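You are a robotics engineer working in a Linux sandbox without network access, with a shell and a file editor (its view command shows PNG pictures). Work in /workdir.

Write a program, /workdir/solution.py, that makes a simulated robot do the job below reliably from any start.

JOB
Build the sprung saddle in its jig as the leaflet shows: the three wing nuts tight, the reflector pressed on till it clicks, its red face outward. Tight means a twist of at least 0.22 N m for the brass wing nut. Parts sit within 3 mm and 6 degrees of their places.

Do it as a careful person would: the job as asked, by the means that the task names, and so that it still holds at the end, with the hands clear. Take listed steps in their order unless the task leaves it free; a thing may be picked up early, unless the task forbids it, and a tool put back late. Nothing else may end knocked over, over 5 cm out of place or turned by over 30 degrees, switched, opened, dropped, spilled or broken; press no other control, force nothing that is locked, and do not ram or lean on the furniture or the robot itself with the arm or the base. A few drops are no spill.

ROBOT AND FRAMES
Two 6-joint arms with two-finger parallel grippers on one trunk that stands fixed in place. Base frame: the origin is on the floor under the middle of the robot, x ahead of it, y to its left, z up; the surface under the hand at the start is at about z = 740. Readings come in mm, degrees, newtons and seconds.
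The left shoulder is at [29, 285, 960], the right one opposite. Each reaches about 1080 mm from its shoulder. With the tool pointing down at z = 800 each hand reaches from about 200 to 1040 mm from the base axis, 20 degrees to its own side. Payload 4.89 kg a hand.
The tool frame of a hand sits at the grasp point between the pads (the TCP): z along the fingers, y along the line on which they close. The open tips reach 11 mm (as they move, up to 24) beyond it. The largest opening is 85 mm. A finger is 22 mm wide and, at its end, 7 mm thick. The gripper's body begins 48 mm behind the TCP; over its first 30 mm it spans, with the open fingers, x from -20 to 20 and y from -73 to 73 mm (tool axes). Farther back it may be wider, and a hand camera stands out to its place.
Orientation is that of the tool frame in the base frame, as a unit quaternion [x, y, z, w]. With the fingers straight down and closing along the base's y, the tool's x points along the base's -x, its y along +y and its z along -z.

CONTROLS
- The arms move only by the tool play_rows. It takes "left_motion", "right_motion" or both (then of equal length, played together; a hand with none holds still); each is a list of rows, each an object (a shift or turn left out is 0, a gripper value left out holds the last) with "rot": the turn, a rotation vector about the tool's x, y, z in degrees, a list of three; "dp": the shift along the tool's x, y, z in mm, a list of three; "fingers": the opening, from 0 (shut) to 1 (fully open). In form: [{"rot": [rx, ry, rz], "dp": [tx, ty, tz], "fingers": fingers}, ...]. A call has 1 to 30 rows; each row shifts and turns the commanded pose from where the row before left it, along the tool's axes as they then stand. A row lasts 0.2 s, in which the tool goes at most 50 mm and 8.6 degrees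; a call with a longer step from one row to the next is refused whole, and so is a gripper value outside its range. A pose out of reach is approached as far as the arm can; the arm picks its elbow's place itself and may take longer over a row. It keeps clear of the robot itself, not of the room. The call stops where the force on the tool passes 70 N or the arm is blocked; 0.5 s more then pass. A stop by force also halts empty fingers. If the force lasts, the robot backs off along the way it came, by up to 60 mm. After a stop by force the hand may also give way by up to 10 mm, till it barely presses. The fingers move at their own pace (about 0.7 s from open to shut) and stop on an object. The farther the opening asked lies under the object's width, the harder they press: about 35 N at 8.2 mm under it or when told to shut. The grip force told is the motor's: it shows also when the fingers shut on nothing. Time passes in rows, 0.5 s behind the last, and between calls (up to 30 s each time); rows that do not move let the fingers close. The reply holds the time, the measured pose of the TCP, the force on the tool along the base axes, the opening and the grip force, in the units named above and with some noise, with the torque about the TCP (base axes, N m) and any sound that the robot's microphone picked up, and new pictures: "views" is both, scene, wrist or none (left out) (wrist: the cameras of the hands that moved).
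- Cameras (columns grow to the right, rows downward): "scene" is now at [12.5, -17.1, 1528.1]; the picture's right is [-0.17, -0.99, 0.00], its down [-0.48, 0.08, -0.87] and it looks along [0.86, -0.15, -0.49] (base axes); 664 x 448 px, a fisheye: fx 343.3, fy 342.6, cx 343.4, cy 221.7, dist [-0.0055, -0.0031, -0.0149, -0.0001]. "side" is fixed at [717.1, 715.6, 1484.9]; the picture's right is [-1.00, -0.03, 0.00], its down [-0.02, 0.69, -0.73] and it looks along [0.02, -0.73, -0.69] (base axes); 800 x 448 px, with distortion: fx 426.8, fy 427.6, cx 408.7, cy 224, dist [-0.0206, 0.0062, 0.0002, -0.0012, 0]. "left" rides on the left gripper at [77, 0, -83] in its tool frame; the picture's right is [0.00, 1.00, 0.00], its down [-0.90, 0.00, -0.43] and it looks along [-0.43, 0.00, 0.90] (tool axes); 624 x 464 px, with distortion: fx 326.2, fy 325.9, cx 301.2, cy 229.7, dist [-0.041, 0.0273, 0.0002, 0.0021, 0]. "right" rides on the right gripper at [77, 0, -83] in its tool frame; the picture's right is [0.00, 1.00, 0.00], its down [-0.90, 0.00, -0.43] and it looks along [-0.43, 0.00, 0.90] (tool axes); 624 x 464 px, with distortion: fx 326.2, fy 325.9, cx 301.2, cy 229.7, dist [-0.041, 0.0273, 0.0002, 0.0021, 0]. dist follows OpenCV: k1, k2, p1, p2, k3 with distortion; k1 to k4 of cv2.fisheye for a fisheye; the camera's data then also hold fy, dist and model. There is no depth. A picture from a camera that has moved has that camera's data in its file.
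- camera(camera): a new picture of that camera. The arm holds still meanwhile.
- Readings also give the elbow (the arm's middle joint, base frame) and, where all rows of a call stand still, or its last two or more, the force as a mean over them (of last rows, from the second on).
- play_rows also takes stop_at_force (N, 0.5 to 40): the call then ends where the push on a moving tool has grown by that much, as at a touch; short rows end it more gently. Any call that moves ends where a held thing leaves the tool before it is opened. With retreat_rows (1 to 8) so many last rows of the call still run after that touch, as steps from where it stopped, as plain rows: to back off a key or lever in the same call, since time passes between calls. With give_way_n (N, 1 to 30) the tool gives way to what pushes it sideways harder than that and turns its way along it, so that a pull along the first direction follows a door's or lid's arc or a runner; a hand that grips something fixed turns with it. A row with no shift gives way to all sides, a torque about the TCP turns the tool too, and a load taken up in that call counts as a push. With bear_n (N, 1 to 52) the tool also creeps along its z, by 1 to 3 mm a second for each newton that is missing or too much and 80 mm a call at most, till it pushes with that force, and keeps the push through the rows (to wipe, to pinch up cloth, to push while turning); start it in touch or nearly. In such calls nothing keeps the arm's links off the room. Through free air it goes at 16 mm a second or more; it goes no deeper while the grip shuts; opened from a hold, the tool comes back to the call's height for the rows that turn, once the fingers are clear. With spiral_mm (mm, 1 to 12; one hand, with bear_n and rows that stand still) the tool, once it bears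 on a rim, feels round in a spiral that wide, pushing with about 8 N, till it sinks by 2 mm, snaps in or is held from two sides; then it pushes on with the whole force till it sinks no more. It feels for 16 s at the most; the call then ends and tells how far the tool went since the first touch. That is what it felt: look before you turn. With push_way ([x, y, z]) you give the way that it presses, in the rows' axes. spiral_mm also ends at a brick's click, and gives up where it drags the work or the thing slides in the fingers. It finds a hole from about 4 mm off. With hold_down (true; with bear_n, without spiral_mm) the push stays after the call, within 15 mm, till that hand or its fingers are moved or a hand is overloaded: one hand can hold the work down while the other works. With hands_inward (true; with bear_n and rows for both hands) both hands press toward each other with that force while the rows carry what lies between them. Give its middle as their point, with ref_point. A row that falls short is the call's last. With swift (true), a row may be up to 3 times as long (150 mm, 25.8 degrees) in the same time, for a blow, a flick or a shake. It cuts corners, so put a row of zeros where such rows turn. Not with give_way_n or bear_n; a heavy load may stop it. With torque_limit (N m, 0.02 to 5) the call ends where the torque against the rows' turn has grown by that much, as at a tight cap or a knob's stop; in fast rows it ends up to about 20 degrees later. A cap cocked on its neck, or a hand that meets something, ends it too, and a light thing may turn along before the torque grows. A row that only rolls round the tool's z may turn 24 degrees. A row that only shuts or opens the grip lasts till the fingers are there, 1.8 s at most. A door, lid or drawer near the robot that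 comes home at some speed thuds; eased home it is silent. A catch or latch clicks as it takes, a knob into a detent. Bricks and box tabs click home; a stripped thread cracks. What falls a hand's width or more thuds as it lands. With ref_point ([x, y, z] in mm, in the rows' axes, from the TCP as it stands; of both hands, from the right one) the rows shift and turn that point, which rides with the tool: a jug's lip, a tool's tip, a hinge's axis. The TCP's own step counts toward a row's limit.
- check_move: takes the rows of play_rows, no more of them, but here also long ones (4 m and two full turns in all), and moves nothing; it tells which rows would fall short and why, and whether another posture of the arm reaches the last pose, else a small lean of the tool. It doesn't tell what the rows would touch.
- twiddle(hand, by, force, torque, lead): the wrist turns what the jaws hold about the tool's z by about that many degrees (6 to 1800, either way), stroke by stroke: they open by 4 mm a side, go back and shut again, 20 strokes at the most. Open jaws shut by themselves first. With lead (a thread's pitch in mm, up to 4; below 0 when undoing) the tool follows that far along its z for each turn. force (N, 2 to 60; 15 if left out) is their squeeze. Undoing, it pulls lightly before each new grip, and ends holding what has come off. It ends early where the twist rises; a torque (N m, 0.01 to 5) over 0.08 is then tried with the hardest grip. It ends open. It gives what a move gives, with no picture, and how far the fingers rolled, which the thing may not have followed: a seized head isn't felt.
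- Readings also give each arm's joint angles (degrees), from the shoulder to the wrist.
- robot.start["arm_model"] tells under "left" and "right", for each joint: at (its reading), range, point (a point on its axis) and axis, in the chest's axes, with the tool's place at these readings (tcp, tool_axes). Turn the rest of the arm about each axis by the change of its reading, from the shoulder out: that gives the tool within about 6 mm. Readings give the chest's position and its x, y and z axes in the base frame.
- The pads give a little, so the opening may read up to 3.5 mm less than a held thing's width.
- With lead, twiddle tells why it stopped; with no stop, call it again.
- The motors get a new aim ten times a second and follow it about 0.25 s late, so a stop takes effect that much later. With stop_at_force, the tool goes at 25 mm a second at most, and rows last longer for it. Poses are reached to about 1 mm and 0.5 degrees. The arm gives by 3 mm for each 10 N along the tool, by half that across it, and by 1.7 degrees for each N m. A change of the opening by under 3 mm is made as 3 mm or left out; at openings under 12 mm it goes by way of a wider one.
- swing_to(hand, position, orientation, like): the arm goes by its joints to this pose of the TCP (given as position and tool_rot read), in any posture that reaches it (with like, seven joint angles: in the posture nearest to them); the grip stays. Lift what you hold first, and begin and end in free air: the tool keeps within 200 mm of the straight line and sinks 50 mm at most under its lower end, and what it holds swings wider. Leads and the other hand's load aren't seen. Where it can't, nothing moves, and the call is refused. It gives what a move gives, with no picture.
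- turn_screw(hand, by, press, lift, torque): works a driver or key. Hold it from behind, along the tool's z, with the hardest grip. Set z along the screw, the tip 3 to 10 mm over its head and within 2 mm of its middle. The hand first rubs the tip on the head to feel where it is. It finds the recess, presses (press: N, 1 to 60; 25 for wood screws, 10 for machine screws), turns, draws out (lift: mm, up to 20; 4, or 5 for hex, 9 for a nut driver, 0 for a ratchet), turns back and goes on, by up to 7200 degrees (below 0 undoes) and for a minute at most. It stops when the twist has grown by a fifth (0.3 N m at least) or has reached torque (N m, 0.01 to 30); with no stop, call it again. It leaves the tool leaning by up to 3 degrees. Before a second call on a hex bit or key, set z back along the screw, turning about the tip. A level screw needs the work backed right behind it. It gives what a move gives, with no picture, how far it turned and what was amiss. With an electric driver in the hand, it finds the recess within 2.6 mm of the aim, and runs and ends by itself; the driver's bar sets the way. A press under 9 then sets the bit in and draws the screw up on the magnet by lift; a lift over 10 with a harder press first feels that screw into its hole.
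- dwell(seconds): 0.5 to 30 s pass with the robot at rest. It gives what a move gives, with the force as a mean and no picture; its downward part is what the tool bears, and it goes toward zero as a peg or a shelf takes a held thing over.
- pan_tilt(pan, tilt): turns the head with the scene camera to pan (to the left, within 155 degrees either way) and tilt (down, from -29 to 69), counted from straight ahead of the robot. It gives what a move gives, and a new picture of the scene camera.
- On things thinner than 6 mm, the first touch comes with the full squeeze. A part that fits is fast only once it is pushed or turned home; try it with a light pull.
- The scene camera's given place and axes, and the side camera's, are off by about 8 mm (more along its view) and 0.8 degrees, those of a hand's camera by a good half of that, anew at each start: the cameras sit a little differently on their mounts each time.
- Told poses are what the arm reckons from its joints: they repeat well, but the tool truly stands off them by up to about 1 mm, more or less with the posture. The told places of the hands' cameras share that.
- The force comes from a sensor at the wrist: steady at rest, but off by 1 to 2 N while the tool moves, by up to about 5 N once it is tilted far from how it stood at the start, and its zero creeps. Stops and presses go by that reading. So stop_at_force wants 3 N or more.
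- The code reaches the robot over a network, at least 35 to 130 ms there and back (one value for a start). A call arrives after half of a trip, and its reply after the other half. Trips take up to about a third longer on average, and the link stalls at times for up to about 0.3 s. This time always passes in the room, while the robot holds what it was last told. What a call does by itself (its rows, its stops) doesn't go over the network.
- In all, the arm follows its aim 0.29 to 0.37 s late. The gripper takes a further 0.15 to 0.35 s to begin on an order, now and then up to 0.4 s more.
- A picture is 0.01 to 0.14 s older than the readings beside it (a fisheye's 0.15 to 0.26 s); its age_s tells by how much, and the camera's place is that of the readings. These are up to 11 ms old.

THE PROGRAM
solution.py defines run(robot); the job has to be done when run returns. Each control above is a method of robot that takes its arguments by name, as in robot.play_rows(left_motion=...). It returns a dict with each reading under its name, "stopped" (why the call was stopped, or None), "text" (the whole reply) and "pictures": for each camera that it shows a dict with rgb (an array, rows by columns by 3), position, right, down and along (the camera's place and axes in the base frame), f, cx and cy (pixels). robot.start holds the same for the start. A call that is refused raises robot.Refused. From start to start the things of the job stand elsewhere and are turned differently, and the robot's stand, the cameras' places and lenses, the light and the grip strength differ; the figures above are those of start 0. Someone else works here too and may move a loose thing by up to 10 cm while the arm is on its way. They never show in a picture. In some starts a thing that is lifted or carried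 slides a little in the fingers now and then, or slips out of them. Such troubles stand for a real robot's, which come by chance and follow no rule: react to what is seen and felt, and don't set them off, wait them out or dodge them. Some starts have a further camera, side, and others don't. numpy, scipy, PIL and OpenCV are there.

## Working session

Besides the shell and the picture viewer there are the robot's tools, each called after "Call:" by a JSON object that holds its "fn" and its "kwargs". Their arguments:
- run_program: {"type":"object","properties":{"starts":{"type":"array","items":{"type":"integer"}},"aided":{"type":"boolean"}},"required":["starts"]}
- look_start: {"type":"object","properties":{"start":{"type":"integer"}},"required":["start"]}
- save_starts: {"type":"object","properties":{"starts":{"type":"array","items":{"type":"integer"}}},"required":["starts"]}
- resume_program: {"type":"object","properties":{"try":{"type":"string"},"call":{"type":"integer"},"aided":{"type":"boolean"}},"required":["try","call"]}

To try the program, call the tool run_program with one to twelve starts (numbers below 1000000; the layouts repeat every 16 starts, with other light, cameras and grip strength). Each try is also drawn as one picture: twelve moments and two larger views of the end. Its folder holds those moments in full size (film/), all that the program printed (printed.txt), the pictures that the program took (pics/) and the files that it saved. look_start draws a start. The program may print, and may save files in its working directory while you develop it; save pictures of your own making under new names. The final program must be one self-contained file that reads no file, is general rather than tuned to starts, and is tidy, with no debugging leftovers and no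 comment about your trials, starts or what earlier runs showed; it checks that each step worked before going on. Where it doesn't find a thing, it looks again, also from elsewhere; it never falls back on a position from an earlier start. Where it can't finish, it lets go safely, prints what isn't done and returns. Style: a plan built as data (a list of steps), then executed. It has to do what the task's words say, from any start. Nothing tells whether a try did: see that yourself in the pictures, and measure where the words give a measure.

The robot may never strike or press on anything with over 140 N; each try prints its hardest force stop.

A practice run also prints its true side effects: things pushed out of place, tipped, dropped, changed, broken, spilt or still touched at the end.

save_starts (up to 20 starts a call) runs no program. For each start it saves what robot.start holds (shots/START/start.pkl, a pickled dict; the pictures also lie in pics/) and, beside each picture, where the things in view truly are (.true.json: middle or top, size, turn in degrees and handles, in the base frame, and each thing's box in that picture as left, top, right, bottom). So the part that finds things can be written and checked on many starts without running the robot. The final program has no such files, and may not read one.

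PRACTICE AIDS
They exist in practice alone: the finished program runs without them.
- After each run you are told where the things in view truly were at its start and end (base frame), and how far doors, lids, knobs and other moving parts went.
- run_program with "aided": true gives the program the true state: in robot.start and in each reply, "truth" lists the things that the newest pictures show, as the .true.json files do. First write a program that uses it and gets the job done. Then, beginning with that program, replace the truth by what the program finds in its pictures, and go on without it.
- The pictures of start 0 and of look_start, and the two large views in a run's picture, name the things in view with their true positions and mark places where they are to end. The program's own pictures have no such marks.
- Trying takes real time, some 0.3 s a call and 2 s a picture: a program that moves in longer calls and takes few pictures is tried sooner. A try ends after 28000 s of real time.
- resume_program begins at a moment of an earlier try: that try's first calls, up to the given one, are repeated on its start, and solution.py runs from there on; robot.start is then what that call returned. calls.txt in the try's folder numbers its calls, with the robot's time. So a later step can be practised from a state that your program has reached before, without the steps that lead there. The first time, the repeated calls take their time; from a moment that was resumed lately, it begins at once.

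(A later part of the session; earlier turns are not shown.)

View /workdir/tmp/a.png

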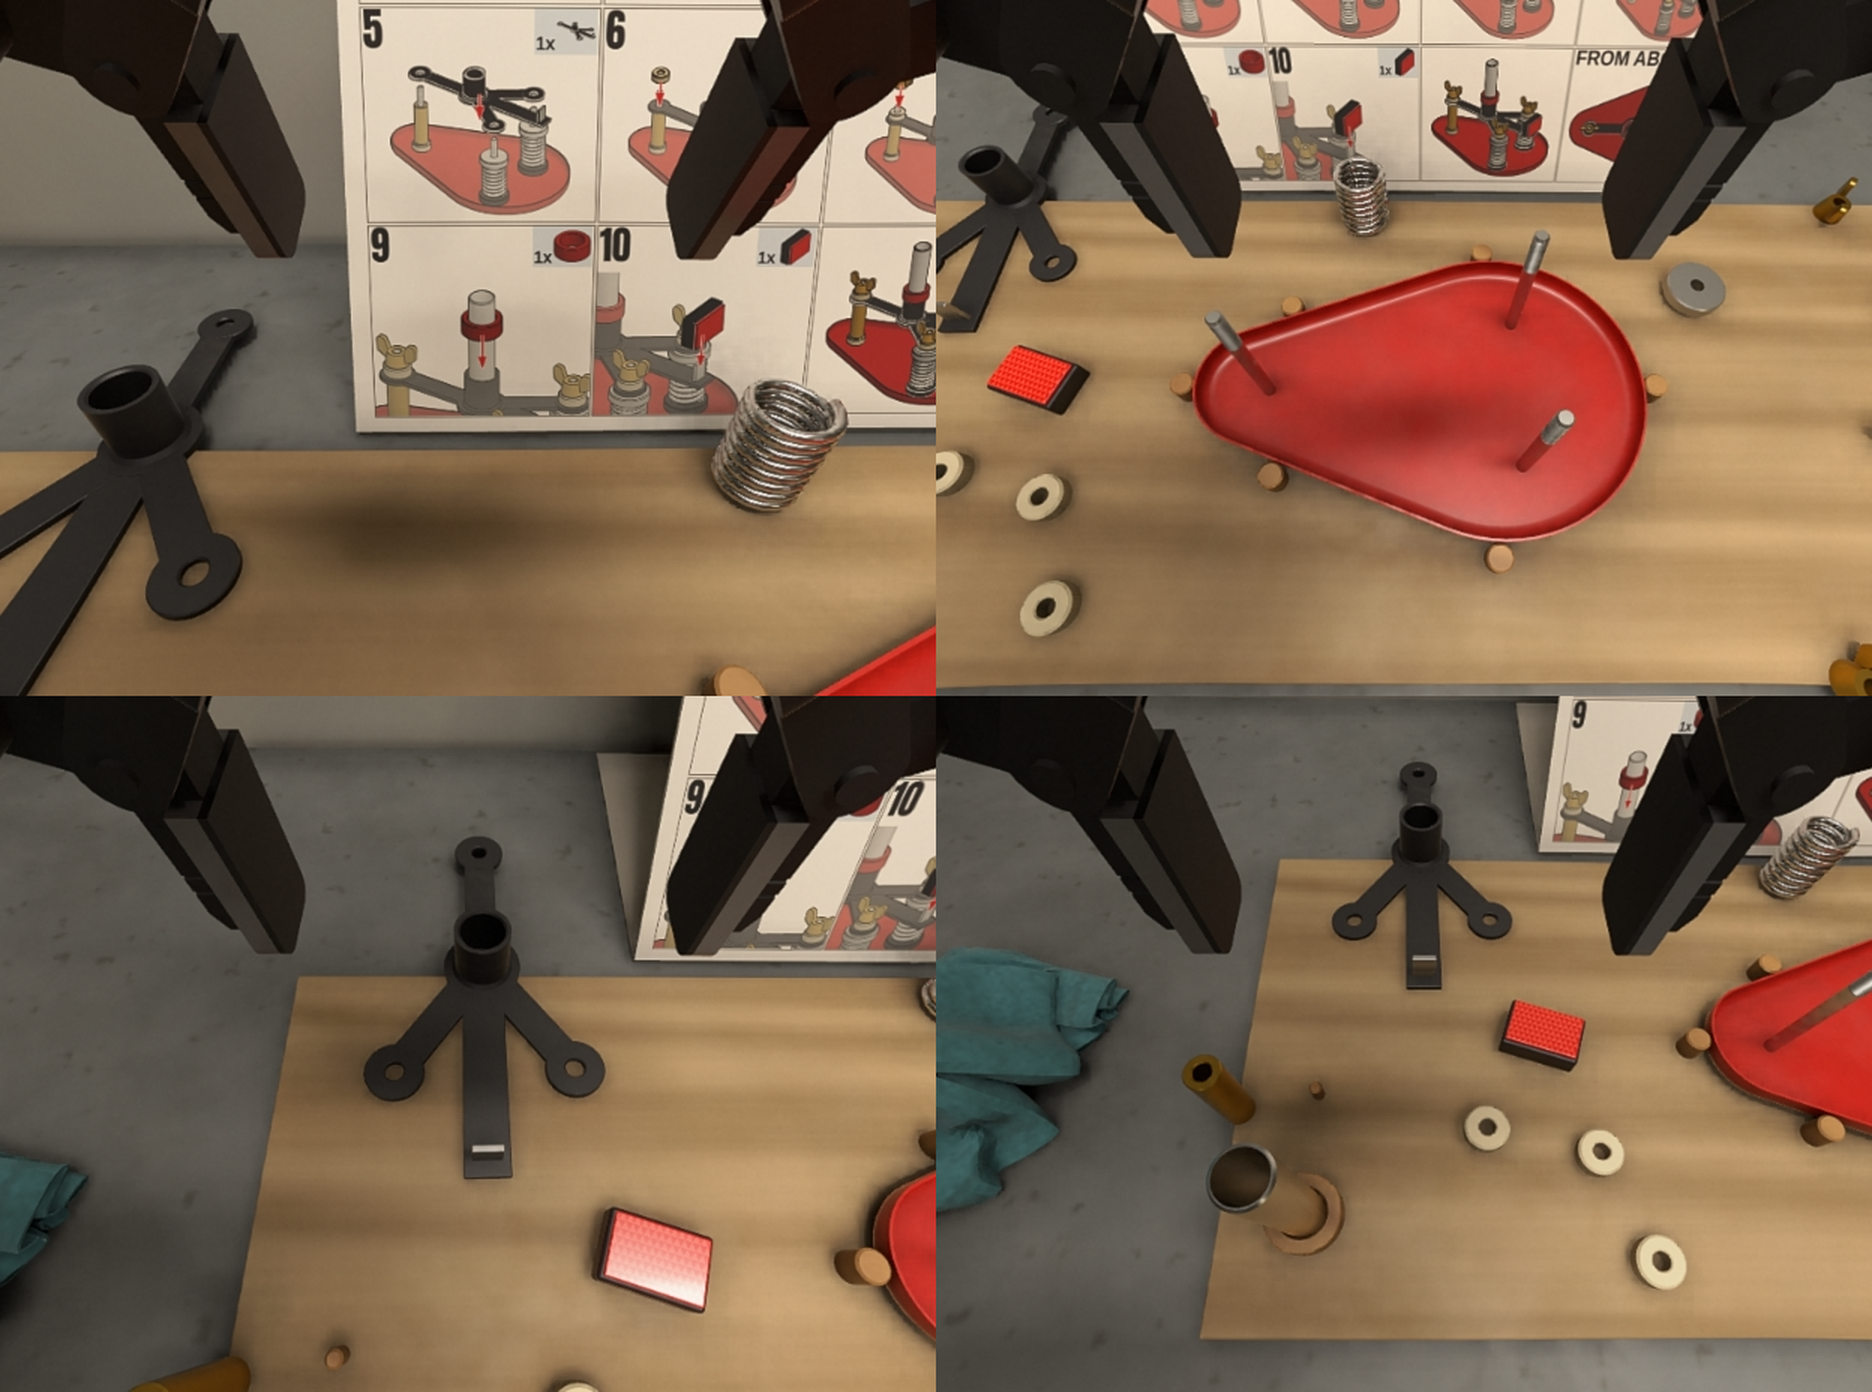

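View /workdir/runs/002_start0/film.png

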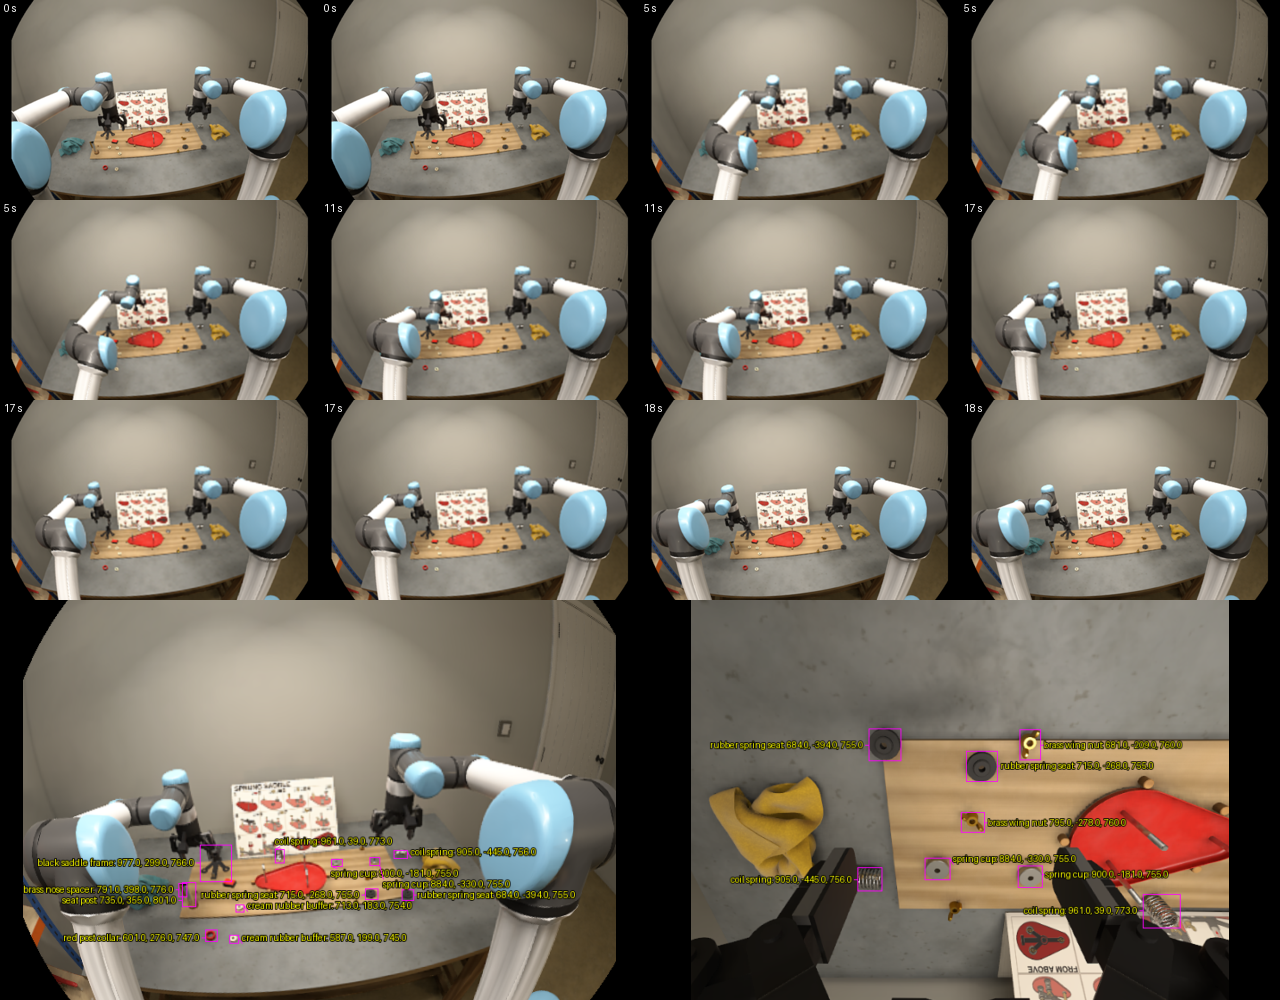

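Call:
{"fn": "save_starts", "kwargs": {"starts": [16,17,21,32]}}

```text
shots/16: start.pkl, pics/000_scene.true.json, pics/000_right.true.json, pics/000_left.true.json, pics/000_side.true.json
shots/17: start.pkl, pics/000_scene.true.json, pics/000_right.true.json, pics/000_left.true.json, pics/000_side.true.json
shots/21: start.pkl, pics/000_scene.true.json, pics/000_right.true.json, pics/000_left.true.json, pics/000_side.true.json
shots/32: start.pkl, pics/000_scene.true.json, pics/000_right.true.json, pics/000_left.true.json, pics/000_side.true.json
```

```bash
cd /workdir; mkdir -p dev; cat > dev/exlib.py <<'E'
import numpy as np, pickle, json
from scipy.spatial.transform import Rotation as Rot
DOWN=Rot.from_quat([0,1,0,0])
def ori(yaw=0,pitch=0,roll=0):
    return Rot.from_euler('z',yaw,degrees=True)*Rot.from_euler('y',-pitch,degrees=True)*Rot.from_euler('x',roll,degrees=True)*DOWN
LOG=[]
def save():
    pickle.dump(LOG,open('log.pkl','wb'))
class Arm:
    def __init__(s,robot,name):
        s.r=robot; s.n=name; s.upd(robot.start); s.yaw=0
    def upd(s,d):
        s.d=d; s.p=np.array(d[s.n+'_position'],float); s.R=Rot.from_quat(d[s.n+'_tool_rot'])
    def play(s,rows,**kw):
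        d=s.r.play_rows(**{s.n+'_motion':rows},**kw); s.upd(d); return d
    def go(s,p,R=None,fingers=None,step=40,still=0,**kw):
        p=np.array(p,float); R=s.R if R is None else R
        rv=(s.R.inv()*R).as_rotvec()
        n=int(max(1,np.ceil(np.linalg.norm(p-s.p)/step),np.ceil(np.degrees(np.linalg.norm(rv))/8)))
        rows=[]
        for i in range(n):
            Ri=s.R*Rot.from_rotvec(rv*i/n)
            row={'dp':Ri.inv().apply((p-s.p)/n).tolist(),'rot':np.degrees(rv/n).tolist()}
            if fingers is not None: row['fingers']=fingers
            rows.append(row)
        rows+=[{'dp':[0,0,0]}]*still
        d=s.play(rows,**kw)
        e=np.linalg.norm(s.p-p)
        if e>2 or d['stopped']: print(s.n,p,'->',s.p,d['stopped'])
        return d
    def grip(s,mm):
        return s.play([{'fingers':mm/85}])
    def shot(s,tag='',cam=None):
        d=s.r.camera(camera=cam or s.n)
        LOG.append(dict(tag=tag,arm=cam or s.n,pic=d['pictures'][cam or s.n],rd={k:v for k,v in s.d.items() if k not in('pictures','text')},keys=list(d)))
        return d
E
cat dev/exlib.py - > solution.py <<'E'
def around(A,c,h,tag,yaws,pitch=0):
    for y in yaws:
        R=ori(y,pitch)
        A.go(np.array(c)-R.apply([0,0,h]),R,still=2); A.shot(tag)
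def run(robot):
    L=Arm(robot,'left'); R=Arm(robot,'right')
    L.go((700,150,1000),ori())
    around(L,(830,20,760),150,'shell',[0,-45,-90,-135,-90,0,45,90,0])
    around(L,(830,20,780),150,'shell',[0],25)
    around(L,(800,20,780),150,'shell',[0],-20)
    L.go((830,95,880),ori(),still=2); L.shot('stud')
    L.go((830,95,860),ori(-60),still=2); L.shot('stud')
    L.go((830,95,950),ori(0))
    L.go((620,100,900),ori(0))
    for w in (85,70,55,40,30,20,10,0):
        d=L.grip(w); print(w,d['left_width'],d['left_grip_force']); L.shot('fing')
    L.grip(85)
    for c,h,tag in [((713,183,754),30,'buffer'),((601,276,747),30,'collar'),((840,222,755),35,'refl')]:
        L.go((c[0],c[1],900),ori())
        around(L,c,h,tag,[0,-80,80] if tag=='refl' else [0])
        L.go((c[0],c[1],900),ori())
    L.go((791,398,900),ori()); around(L,(791,398,803),75,'spacer',[0,90]); L.go((791,398,900),ori())
    around(L,(735,355,854),30,'post',[0])
    L.go((900,299,900),ori()); around(L,(900,299,770),45,'frame',[0,60,-60])
    around(L,(950,299,770),100,'frame',[0,60,-60])
    L.go((700,350,1000),ori())
    around(R,(830,-20,760),150,'shell',[0,45,90,135,90,0,-45,-90,0])
    for c,h,tag in [((715,-268,755),30,'seat'),((795,-278,760),30,'nut'),((884,-330,755),30,'cup'),((905,-445,756),40,'spring')]:
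        R.go((c[0],c[1],900),ori())
        around(R,c,h,tag,[0,54,-36] if tag=='nut' else [0])
        R.go((c[0],c[1],900),ori())
    print(R.d['text'])
    save()
E
```

```text
(no output)
```

Call:
{"fn": "run_program", "kwargs": {"starts": [0]}}

```text
start 0: the program ran to its end; ended at 160 s after 122 calls; force stops 0; side effects: none; picture: runs/004_start0/film.png
truly, at the start (base frame, mm): rubber spring seat middle [684.0, -394.0, 755.0], turned 118.0 degrees; coil spring middle [961.0, 39.0, 773.0], turned -87.0 degrees; spring cup middle [900.0, -181.0, 755.0], turned -42.0 degrees; rubber spring seat middle [715.0, -268.0, 755.0], turned 57.0 degrees; coil spring middle [905.0, -445.0, 756.0], turned -6.0 degrees; spring cup middle [884.0, -330.0, 755.0], turned 50.0 degrees; cream rubber buffer middle [713.0, 183.0, 754.0], turned -124.0 degrees; cream rubber buffer middle [587.0, 199.0, 745.0], turned 24.0 degrees; cream rubber buffer middle [766.0, 204.0, 754.0], turned 77.0 degrees; cream rubber buffer middle [779.0, 263.0, 754.0], turned -100.0 degrees; brass nose spacer middle [791.0, 398.0, 776.0], turned -102.0 degrees; black saddle frame middle [977.0, 299.0, 766.0], turned -179.0 degrees; seat post middle [735.0, 355.0, 801.0], turned -90.0 degrees; red post collar middle [601.0, 276.0, 747.0], turned 140.0 degrees; brass wing nut middle [681.0, -209.0, 760.0], turned -21.0 degrees; brass wing nut middle [795.0, -278.0, 760.0], turned -126.0 degrees
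truly, at the end (base frame, mm): rubber spring seat middle [684.0, -394.0, 755.0], turned 118.0 degrees; coil spring middle [961.0, 39.0, 773.0], turned -87.0 degrees; spring cup middle [900.0, -181.0, 755.0], turned -42.0 degrees; rubber spring seat middle [715.0, -268.0, 755.0], turned 57.0 degrees; coil spring middle [905.0, -445.0, 756.0], turned -6.0 degrees; spring cup middle [884.0, -330.0, 755.0], turned 50.0 degrees; cream rubber buffer middle [713.0, 183.0, 754.0], turned -124.0 degrees; cream rubber buffer middle [587.0, 199.0, 745.0], turned 24.0 degrees; cream rubber buffer middle [766.0, 204.0, 754.0], turned 77.0 degrees; cream rubber buffer middle [779.0, 263.0, 754.0], turned -100.0 degrees; brass nose spacer middle [791.0, 398.0, 776.0], turned -102.0 degrees; black saddle frame middle [977.0, 299.0, 766.0], turned -179.0 degrees; seat post middle [735.0, 355.0, 801.0], turned -90.0 degrees; red post collar middle [601.0, 276.0, 747.0], turned 140.0 degrees; brass wing nut middle [681.0, -209.0, 760.0], turned -21.0 degrees; brass wing nut middle [795.0, -278.0, 760.0], turned -126.0 degrees
left [851.3030215   20.         920.95389312] -> [829.3  20.9 919.1] None
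85 85.2 0.1
70 70.5 0.1
55 55.2 0.0
40 40.4 0.2
30 30.4 0.1
20 20.4 0.1
10 10.4 0.0
0 0.0 25.3
time_s: 160.0
left_position: [699.0, 349.1, 998.8]
left_tool_rot: [0.0, 1.0, 0.002, 0.004]
left_wrist_force: [0.1, 1.0, 0.2]
left_ft_torque: [-0.14, 0.02, 0.01]
left_width: 85.2
left_grip_force: 0.1
left_joint angles: [-5.6, 21.1, 0.0, 86.2, 107.7, 90.2, -5.6]
left_elbow: [212.9, 427.8, 1357.0]
right_position: [904.8, -445.0, 899.7]
right_tool_rot: [0.002, 1.0, 0.004, -0.001]
right_wrist_force: [0.1, -0.7, -0.4]
right_ft_torque: [0.12, 0.01, -0.02]
right_width: 85.2
right_grip_force: 0.0
right_joint angles: [-10.9, 54.9, 0.0, 44.2, 99.0, 89.6, -10.7]
right_elbow: [403.1, -479.0, 1203.9]
right joints allow a turn about the tool's z of: [180.0, -160.0]
chest position: [0.2, -0.0, 960.0]
chest axes: [[1.0, 0.0, 0.0], [0.0, 1.0, 0.0001], [0.0, -0.0001, 1.0]]
head pan, tilt: [-9.8, 29.0]
```

```bash
cd /workdir; ls runs/004_start0; python3 - <<'E'
import json,pickle,numpy as np
for a,b in [(0,16),(0,32),(1,17),(5,21)]:
    A=json.load(open(f'shots/{a}/pics/000_left.true.json'))['things'];B=json.load(open(f'shots/{b}/pics/000_left.true.json'))['things']
    print(a,b,[x['centre'] for x in A]==[x['centre'] for x in B])
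    for s in (a,b):
        d=pickle.load(open(f'shots/{s}/start.pkl','rb')); p=d['pictures']['left']; print(d['left_position'],{k:p[k] for k in ('f','fy','cx','cy','dist')},p['rgb'].shape, list(d['pictures']))
L=pickle.load(open('runs/004_start0/log.pkl','rb'))
from scipy.spatial.transform import Rotation as Rot
print(L[0]['keys'])
np.set_printoptions(precision=3,suppress=True)
for i,l in enumerate(L):
    a=l['arm'];p=l['pic'];R=Rot.from_quat(l['rd'][a+'_tool_rot']).as_matrix()
    C=np.c_[p['right'],p['down'],p['along']]
    M=R.T@C
    if i%3==0: print(i,l['tag'],a,R.T@(p['position']-np.array(l['rd'][a+'_position'])),np.degrees(Rot.from_matrix(M).as_euler('ZXY')))
print(p['position'],p['right'])
from PIL import Image
sel=[l for l in L if l['tag'] in('buffer','collar','refl','spacer','post','seat','nut','cup','spring')]
im=Image.new('RGB',(4*480,4*400))
for i,l in enumerate(sel):
    c=Image.fromarray(l['pic']['rgb']).crop((301-120,130,301+120,330) if l['tag'] not in ('spacer',) else (301-120,90,301+120,290)).rotate(180).resize((480,400),Image.LANCZOS)
    im.paste(c,((i%4)*480,(i//4)*400))
im.save('tmp/a.png')
E
```

```text
calls.txt
film
film.png
log.pkl
pics
printed.txt
solution.py
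0 16 True
[629.5, 152.2, 1037.6] {'f': 326.2, 'fy': 325.9, 'cx': 301.2, 'cy': 229.7, 'dist': array([-0.041 ,  0.0273,  0.0002,  0.0021,  0.    ])} (464, 624, 3) ['scene', 'right', 'left', 'side']
[685.0, 277.8, 996.6] {'f': 326.2, 'fy': 325.9, 'cx': 301.2, 'cy': 229.7, 'dist': array([-0.041 ,  0.0273,  0.0002,  0.0021,  0.    ])} (464, 624, 3) ['scene', 'right', 'left', 'side']
0 32 False
[629.5, 152.2, 1037.6] {'f': 326.2, 'fy': 325.9, 'cx': 301.2, 'cy': 229.7, 'dist': array([-0.041 ,  0.0273,  0.0002,  0.0021,  0.    ])} (464, 624, 3) ['scene', 'right', 'left', 'side']
[540.4, 148.6, 1062.5] {'f': 326.2, 'fy': 325.9, 'cx': 301.2, 'cy': 229.7, 'dist': array([-0.041 ,  0.0273,  0.0002,  0.0021,  0.    ])} (464, 624, 3) ['scene', 'right', 'left', 'side']
1 17 False
[623.2, 180.9, 1053.5] {'f': 326.2, 'fy': 325.9, 'cx': 301.2, 'cy': 229.7, 'dist': array([-0.041 ,  0.0273,  0.0002,  0.0021,  0.    ])} (464, 624, 3) ['scene', 'right', 'left', 'side']
[584.4, 176.0, 1024.5] {'f': 326.2, 'fy': 325.9, 'cx': 301.2, 'cy': 229.7, 'dist': array([-0.041 ,  0.0273,  0.0002,  0.0021,  0.    ])} (464, 624, 3) ['scene', 'right', 'left', 'side']
5 21 False
[572.3, 237.7, 1088.1] {'f': 326.2, 'fy': 325.9, 'cx': 301.2, 'cy': 229.7, 'dist': array([-0.041 ,  0.0273,  0.0002,  0.0021,  0.    ])} (464, 624, 3) ['scene', 'right', 'left', 'side']
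[635.5, 269.7, 1019.4] {'f': 326.2, 'fy': 325.9, 'cx': 301.2, 'cy': 229.7, 'dist': array([-0.041 ,  0.0273,  0.0002,  0.0021,  0.    ])} (464, 624, 3) ['scene', 'right', 'left', 'side']
['stopped', 'text', 'taken', 'pictures']
0 shell left [ 77.5  -0.5 -82.6] [ 89.959 -25.499   0.021]
3 shell left [ 75.884  -0.11  -82.66 ] [ 89.991 -25.404   0.007]
6 shell left [ 77.849   0.269 -82.603] [ 89.979 -25.52    0.033]
9 shell left [ 77.799  -0.744 -82.87 ] [ 89.921 -25.572  -0.021]
12 stud left [ 76.702  -0.684 -82.834] [ 89.975 -25.431   0.008]
15 fing left [ 77.638  -0.857 -83.095] [ 90.058 -25.508   0.03 ]
18 fing left [ 77.636  -1.012 -83.095] [ 89.942 -25.508   0.027]
21 buffer left [ 77.507  -0.415 -82.669] [ 89.959 -25.499  -0.032]
24 refl left [ 76.277  -0.883 -82.86 ] [ 90.042 -25.45    0.043]
27 spacer left [ 77.288   0.814 -82.806] [ 89.907 -25.495  -0.103]
30 frame left [ 77.903   0.268 -82.477] [ 89.912 -25.626  -0.058]
33 frame left [ 77.7     0.543 -82.824] [ 89.925 -25.563  -0.013]
36 shell right [ 76.876   1.546 -83.256] [ 89.954 -25.495  -0.071]
39 shell right [ 76.117   1.183 -82.694] [ 89.973 -25.511  -0.057]
42 shell right [ 77.603  -0.846 -83.003] [ 90.109 -25.425   0.115]
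45 nut right [ 77.938   0.888 -83.156] [ 89.947 -25.548   0.031]
48 cup right [ 77.44    0.64  -82.919] [ 89.992 -25.461  -0.012]
[ 827.  -444.5  879.2] [-0.007  1.    -0.002]
```

View /workdir/tmp/a.png

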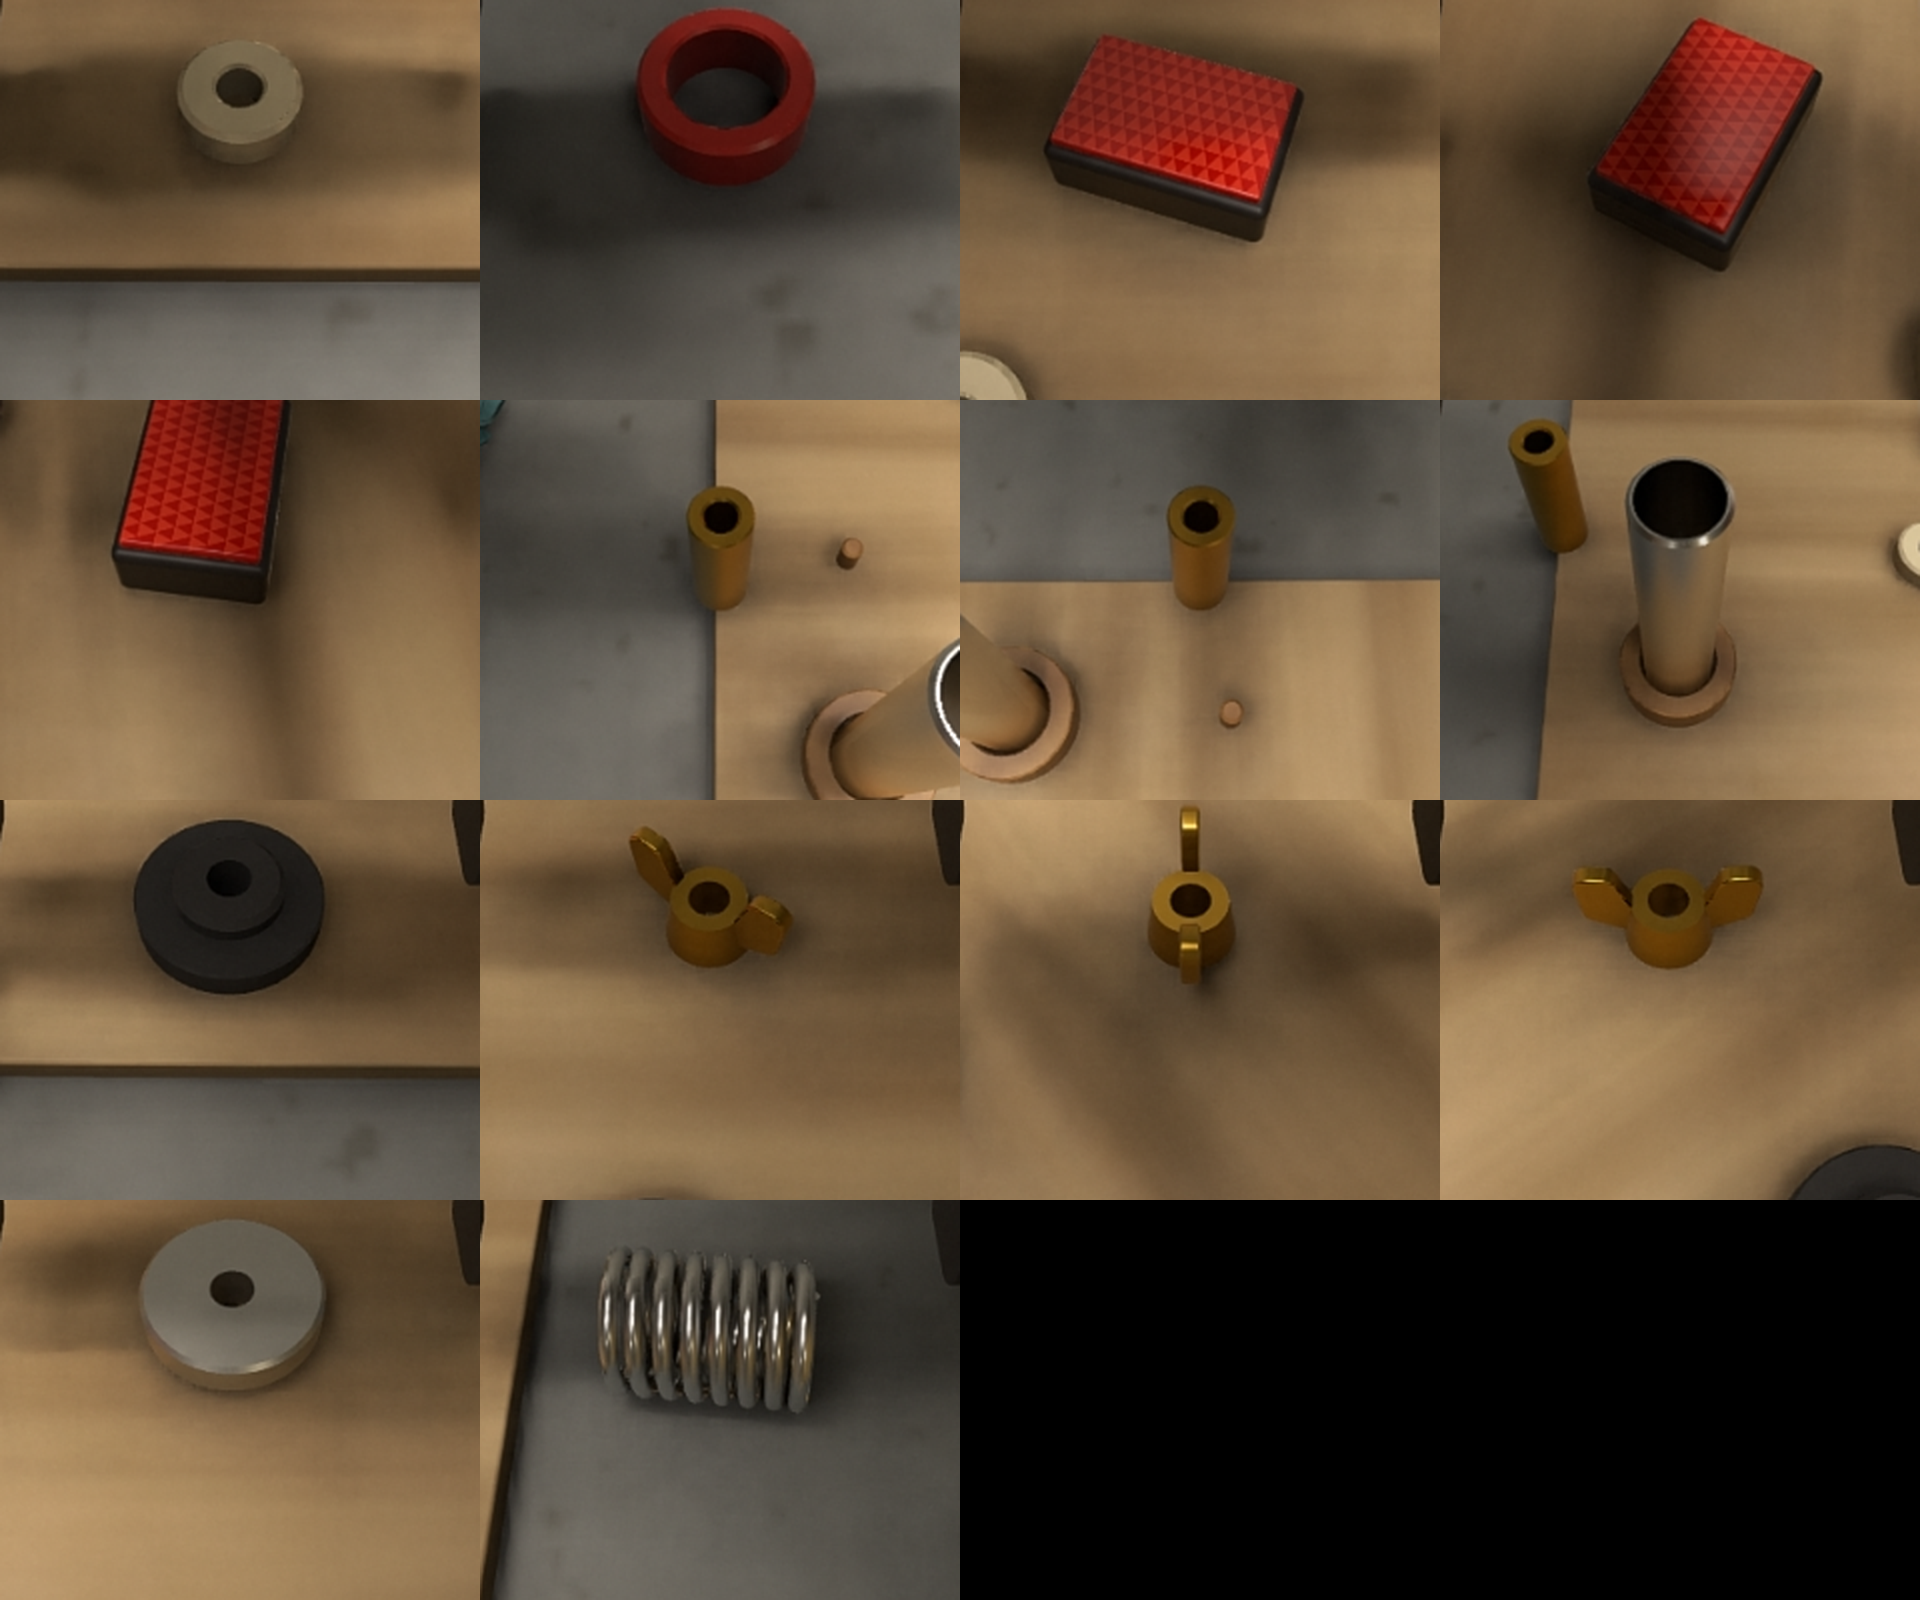

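```bash
cd /workdir; python3 - <<'E'
import json,pickle,numpy as np
for a,b in [(0,32),(1,17),(5,21)]:
    A=json.load(open(f'shots/{a}/pics/000_left.true.json'))['things'];B=json.load(open(f'shots/{b}/pics/000_left.true.json'))['things']
    print([(x['name'],x['centre'],y['centre'],x['tilt'],y['tilt']) for x,y in zip(A,B) if x['centre']!=y['centre']])
L=pickle.load(open('runs/004_start0/log.pkl','rb'))
from scipy.spatial.transform import Rotation as Rot
np.set_printoptions(precision=2,suppress=True)
for i,l in enumerate(L):
    a=l['arm'];p=l['pic'];R=Rot.from_quat(l['rd'][a+'_tool_rot']).as_matrix()
    t=np.array(l['rd'][a+'_position'])
    print(i,l['tag'],a,t,np.array(l['rd'][a+'_joint angles'])[[0,1,3,4,5,6]],p['position']-t-R@[77,0,-83])
E
cat runs/004_start0/pics/00[3-9]_left.json
```

```text
[('coil spring', [905.0, -445.0, 756.0], [905.0, -446.0, 756.0], 90, 90), ('black saddle frame', [977.0, 299.0, 766.0], [977.0, 298.0, 766.0], 0, 0)]
[('rubber spring seat', [670.0, -383.0, 753.0], [671.0, -383.0, 753.0], 19, 19), ('rubber spring seat', [754.0, -508.0, 746.0], [755.0, -508.0, 746.0], 0, 0)]
[('red post collar', [580.0, 258.0, 747.0], [581.0, 258.0, 747.0], 0, 0)]
0 shell left [830.2  20.2 910. ] [18.5 59.5 34.  93.5 90.  18.6] [-0.5 -0.5 -0.4]
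1 shell left [830.3  20.2 910.1] [ 18.5  59.5  34.   93.4  89.9 -26.3] [-0.54 -0.73 -0.04]
2 shell left [830.2  20.1 910.1] [ 18.5  59.6  33.8  93.3  89.9 -71.5] [-0.73 -0.5  -0.3 ]
3 shell left [830.   20.  909.8] [  18.6   59.4   34.3   93.8   90.1 -116.5] [-0.87 -0.71 -0.34]
4 shell left [830.   19.9 909.8] [ 18.6  59.4  34.1  93.6  90.2 -71.4] [-0.78 -0.88 -0.41]
5 shell left [829.9  19.7 909.8] [18.6 59.3 34.3 93.8 90.1 18.6] [-0.53 -0.6  -0.45]
6 shell left [830.   19.5 909.6] [18.6 59.5 34.1 93.5 90.2 63.7] [-0.79 -0.41 -0.4 ]
7 shell left [829.7  20.1 910.4] [ 18.5  59.3  34.3  93.7  89.9 108.4] [-0.49 -0.54 -0.42]
8 shell left [829.7  20.6 910.5] [18.5 59.4 34.1 93.4 89.8 18.6] [-0.47 -0.41 -0.35]
9 shell left [766.6  20.  916. ] [ 22.9  40.5  78.  141.7  99.6  21. ] [-0.67 -0.74 -0.46]
10 shell left [829.3  20.9 919.1] [17.8 72.1  5.9 70.2 87.4 17.7] [-0.94 -1.05 -0.37]
11 stud left [829.4  95.2 880.4] [ 13.6  53.9  49.1 102.7  89.8  13.6] [-0.5  -0.67 -0.16]
12 stud left [830.1  94.6 860.6] [ 13.7  54.7  50.5 105.3  90.  -46.2] [-0.44 -0.6  -0.17]
13 fing left [619.6  98.6 901.4] [ 18.   27.   92.8 119.5  90.1  18.1] [-0.53 -1.01  0.09]
14 fing left [619.7  98.6 901.4] [ 18.   27.   92.8 119.5  90.1  18.1] [-0.63 -0.86  0.09]
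15 fing left [619.7  98.6 901.4] [ 18.   27.   92.8 119.5  90.1  18.1] [-0.63 -0.86  0.09]
16 fing left [619.7  98.6 901.4] [ 18.   27.   92.8 119.5  90.1  18.1] [-0.63 -0.86  0.09]
17 fing left [619.7  98.6 901.4] [ 18.   27.   92.8 119.5  90.1  18.1] [-0.63 -0.86  0.09]
18 fing left [619.7  98.6 901.4] [ 18.   27.   92.8 119.5  90.1  18.1] [-0.63 -1.01  0.09]
19 fing left [619.7  98.6 901.4] [ 18.   27.   92.8 119.5  90.1  18.1] [-0.63 -1.01  0.09]
20 fing left [619.7  98.6 901.4] [ 18.   27.   92.8 119.5  90.1  18.1] [-0.63 -0.86  0.09]
21 buffer left [713.7 182.4 783.5] [  8.9  41.6  88.6 130.5  90.2   9. ] [-0.5  -0.41 -0.34]
22 collar left [600.1 276.4 776.9] [  1.1  29.  113.8 142.8  90.2   1.2] [-0.4  -0.61 -0.4 ]
23 refl left [840.7 222.9 790.1] [  4.7  54.   62.9 117.1  90.4   4.8] [-0.67 -0.28 -0.09]
24 refl left [840.5 222.  790.4] [  4.6  53.9  63.2 117.4  89.9 -75.2] [-0.74 -0.87 -0.14]
25 refl left [840.3 222.  790.4] [  4.7  54.1  62.6 116.6  90.1  84.4] [-0.84 -0.27 -0.3 ]
26 spacer left [791.  397.9 877.8] [ -8.7  38.9  77.  115.8  90.4  -8.7] [-0.57 -0.9  -0.25]
27 spacer left [790.9 397.8 878.1] [ -8.8  38.9  76.9 115.6  90.1  80.9] [-0.82 -0.28 -0.19]
28 post left [735.  354.8 884. ] [ -5.9  31.8  88.1 120.1  90.   -5.9] [-0.57 -0.65 -0.39]
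29 frame left [900.2 299.3 815.3] [ -0.9  59.1  48.9 108.1  90.   -0.9] [-0.43 -0.6  -0.15]
30 frame left [900.2 299.3 815.4] [ -0.9  59.2  48.6 107.9  90.2  58.9] [-0.69 -0.64 -0.52]
31 frame left [900.2 299.2 815.7] [ -1.   59.1  48.7 107.9  89.8 -60.6] [-0.73 -0.98 -0.21]
32 frame left [949.6 299.1 869.5] [-0.8 68.6 22.  90.6 90.3 -0.7] [-0.8  -0.45 -0.2 ]
33 frame left [950.2 298.8 870.8] [-0.8 68.7 21.5 90.3 89.9 58.9] [-0.82 -0.33 -0.18]
34 frame left [950.1 299.1 869.3] [ -0.8  68.9  21.4  90.2  90.1 -60.6] [-0.76 -0.8  -0.33]
35 shell right [828.8 -19.7 910. ] [18.6 59.2 34.6 93.8 90.  18.6] [-1.   0.6 -0.3]
36 shell right [831.1 -20.7 909.9] [ 18.5  59.6  33.8  93.4  89.9 -26.3] [-1.    1.18  0.26]
37 shell right [829.4 -20.3 909.8] [ 18.5  59.4  34.2  93.5  89.9 -71.6] [-1.15  0.7   0.  ]
38 shell right [829.7 -19.7 910.3] [  18.6   59.3   34.3   93.8   90.1 -116.4] [-1.1   0.86 -0.08]
39 shell right [830.1 -20.1 909.8] [ 18.6  59.4  34.2  93.7  90.1 -71.4] [-1.18  0.88 -0.31]
40 shell right [829.9 -19.8 909.6] [18.6 59.6 33.7 93.2 90.2 18.5] [-0.87  0.42 -0.15]
41 shell right [831.  -20.2 910. ] [18.5 59.6 33.7 93.3 89.8 63.5] [-1.12  0.91 -0.04]
42 shell right [829.5 -20.1 910.7] [ 18.6  59.1  34.6  94.   90.1 108.5] [-0.85  0.6   0.  ]
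43 shell right [829.5 -19.8 909.1] [18.6 59.2 34.6 94.  90.  18.8] [-0.73  0.49 -0.05]
44 seat right [ 714.4 -268.1  784.8] [  1.7  39.1  92.9 131.9  90.5   1.5] [-1.07  1.   -0.15]
45 nut right [ 795.1 -278.2  789.5] [  0.6  47.   76.9 124.   90.    0.8] [-0.93  0.89  0.15]
46 nut right [ 795.  -278.2  790.3] [  0.6  46.9  76.9 123.8  89.9 -53.6] [-0.57  0.67  0.04]
47 nut right [ 794.8 -278.2  790.2] [  0.6  46.9  76.9 123.9  90.1  36.9] [-0.82  0.95 -0.05]
48 cup right [ 884.3 -329.6  785.6] [ -3.1  57.7  56.5 114.5  89.7  -3. ] [-0.44  0.64 -0.08]
49 spring right [ 905.4 -445.3  796.2] [-10.8  59.6  50.8 110.7  90.1 -11.2] [-1.07  0.93  0.31]
{"position": [752.7, 19.7, 992.6], "right": [-0.0009, 1.0, 0.0003], "down": [0.9026, 0.0006, 0.4305], "along": [0.4305, 0.0007, -0.9026], "f": 326.2, "cx": 301.2, "cy": 229.7, "fy": 325.9, "dist": [-0.041, 0.0273, 0.0002, 0.0021, 0], "model": "radial", "age_s": 0.013}{"position": [775.3, 74.0, 993.0], "right": [0.7054, 0.7088, -0.0005], "down": [0.6399, -0.6365, 0.4307], "along": [0.305, -0.3041, -0.9025], "f": 326.2, "cx": 301.2, "cy": 229.7, "fy": 325.9, "dist": [-0.041, 0.0273, 0.0002, 0.0021, 0], "model": "radial", "age_s": 0.037}{"position": [829.7, 96.6, 992.8], "right": [1.0, 0.0003, -0.0015], "down": [0.0009, -0.9026, 0.4306], "along": [-0.0013, -0.4306, -0.9026], "f": 326.2, "cx": 301.2, "cy": 229.7, "fy": 325.9, "dist": [-0.041, 0.0273, 0.0002, 0.0021, 0], "model": "radial", "age_s": 0.028}
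```

```bash
cd /workdir; cat > dev/ba.py <<'E'
import pickle,numpy as np,cv2,sys
from scipy.spatial.transform import Rotation as Rot
from scipy.optimize import least_squares
np.set_printoptions(precision=3,suppress=True,linewidth=160)
a=np.radians(25.5); 
M0=np.array([[0,1,0],[-np.cos(a),0,-np.sin(a)],[-np.sin(a),0,np.cos(a)]]).T
def toolpose(l):
    p=l['pic'];C=np.c_[p['right'],p['down'],p['along']]
    U,_,V=np.linalg.svd(C);C=U@V
    R=C@M0.T
    return R,p['position']-R@[77,0,-83]
def Kof(p): return np.array([[p['f'],0,p['cx']],[0,p['fy'],p['cy']],[0,0,1]])
def calib(L,arm,verbose=True):
    V=[l for l in L if l['arm']==arm and l['tag']!='fing']
    sift=cv2.SIFT_create(contrastThreshold=0.01,enable_precise_upscale=True)
    F=[]
    for l in V:
        g=cv2.cvtColor(l['pic']['rgb'],cv2.COLOR_RGB2GRAY)
        k,d=sift.detectAndCompute(g,None)
        uv=np.array([x.pt for x in k])
        n=cv2.undistortPoints(uv[:,None],Kof(l['pic']),l['pic']['dist'])[:,0]
        F.append((np.c_[n,np.ones(len(n))],d))
    P=[toolpose(l) for l in V]
    I=[];J=[];A=[];B=[]
    bf=cv2.BFMatcher()
    for i in range(len(V)):
        for j in range(i):
            ci=P[i][1]+P[i][0]@[77,0,-83];cj=P[j][1]+P[j][0]@[77,0,-83]
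            if np.linalg.norm(ci-cj)<30: continue
            for m,n in bf.knnMatch(F[i][1],F[j][1],k=2):
                if m.distance<0.7*n.distance:
                    I.append(i);J.append(j);A.append(F[i][0][m.queryIdx]);B.append(F[j][0][m.trainIdx])
    I,J,A,B=map(np.array,(I,J,A,B))
    Rs=np.array([p[0] for p in P]);ts=np.array([p[1] for p in P])
    def geo(x):
        M=Rot.from_rotvec(np.radians(x[3:6])).as_matrix()@M0;c=ts+Rs@(np.array([77,0,-83])+x[:3]);C=Rs@M
        a=np.einsum('nij,nj->ni',C[I],A);b=np.einsum('nij,nj->ni',C[J],B)
        a/=np.linalg.norm(a,axis=1)[:,None];b/=np.linalg.norm(b,axis=1)[:,None]
        n=np.cross(a,b);nn=np.linalg.norm(n,axis=1)+1e-9;d=c[J]-c[I]
        s=np.einsum('ni,ni->n',np.cross(d,b),n)/nn**2;t=np.einsum('ni,ni->n',np.cross(d,a),n)/nn**2
        e=np.einsum('ni,ni->n',d,n)/nn
        return e/np.maximum(np.hypot(s,t),50)*326,c[I]+a*s[:,None],s,nn
    e,X,s,nn=geo(np.zeros(6))
    ok=(np.abs(e)<12)&(X[:,2]>715)&(X[:,2]<900)&(s>60)&(nn>0.15)
    x=np.zeros(6)
    for sc in (3,1,0.3):
        x=least_squares(lambda x:np.r_[geo(x)[0][ok],x[:3]*0.02],x,loss='cauchy',f_scale=sc).x
    e,X,s,nn=geo(x); ok&=np.abs(e)<1
    if verbose:
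        print(arm,ok.sum(),x,'rms',e[ok].std())
        h,b=np.histogram(X[ok,2],np.arange(730,760));print(dict(zip(b.tolist(),h.tolist())))
    return x
if __name__=='__main__':
    L=pickle.load(open(sys.argv[1],'rb'))
    for arm in('left','right'): calib(L,arm)
E
python3 dev/ba.py runs/004_start0/log.pkl
```

```text
left 2469 [-3.391  1.467  4.914  0.369  0.068  0.033] rms 0.3403408385881327
{730: 1, 731: 1, 732: 1, 733: 2, 734: 0, 735: 1, 736: 5, 737: 2, 738: 9, 739: 20, 740: 29, 741: 12, 742: 7, 743: 5, 744: 9, 745: 18, 746: 21, 747: 18, 748: 22, 749: 37, 750: 44, 751: 31, 752: 53, 753: 62, 754: 29, 755: 55, 756: 36, 757: 32, 758: 28}
right 919 [ 14.597  -3.972 -42.572  -0.158  -0.032  -0.984] rms 0.3180225012501052
{730: 0, 731: 0, 732: 0, 733: 3, 734: 0, 735: 0, 736: 4, 737: 0, 738: 3, 739: 0, 740: 5, 741: 2, 742: 7, 743: 9, 744: 3, 745: 4, 746: 7, 747: 12, 748: 8, 749: 8, 750: 8, 751: 4, 752: 1, 753: 1, 754: 6, 755: 9, 756: 20, 757: 8, 758: 9}
```

```bash
cd /workdir; python3 - <<'E'
import pickle,numpy as np
from PIL import Image
L=pickle.load(open('runs/004_start0/log.pkl','rb'))
im=Image.new('RGB',(624*3,464*2))
for i,k in enumerate([13,16,20,11,29,30]):
    a=(255*(L[k]['pic']['rgb']/255)**0.6).astype(np.uint8)
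    im.paste(Image.fromarray(a),((i%3)*624,(i//3)*464))
im.save('tmp/a.png')
E
```

```text
(no output)
```

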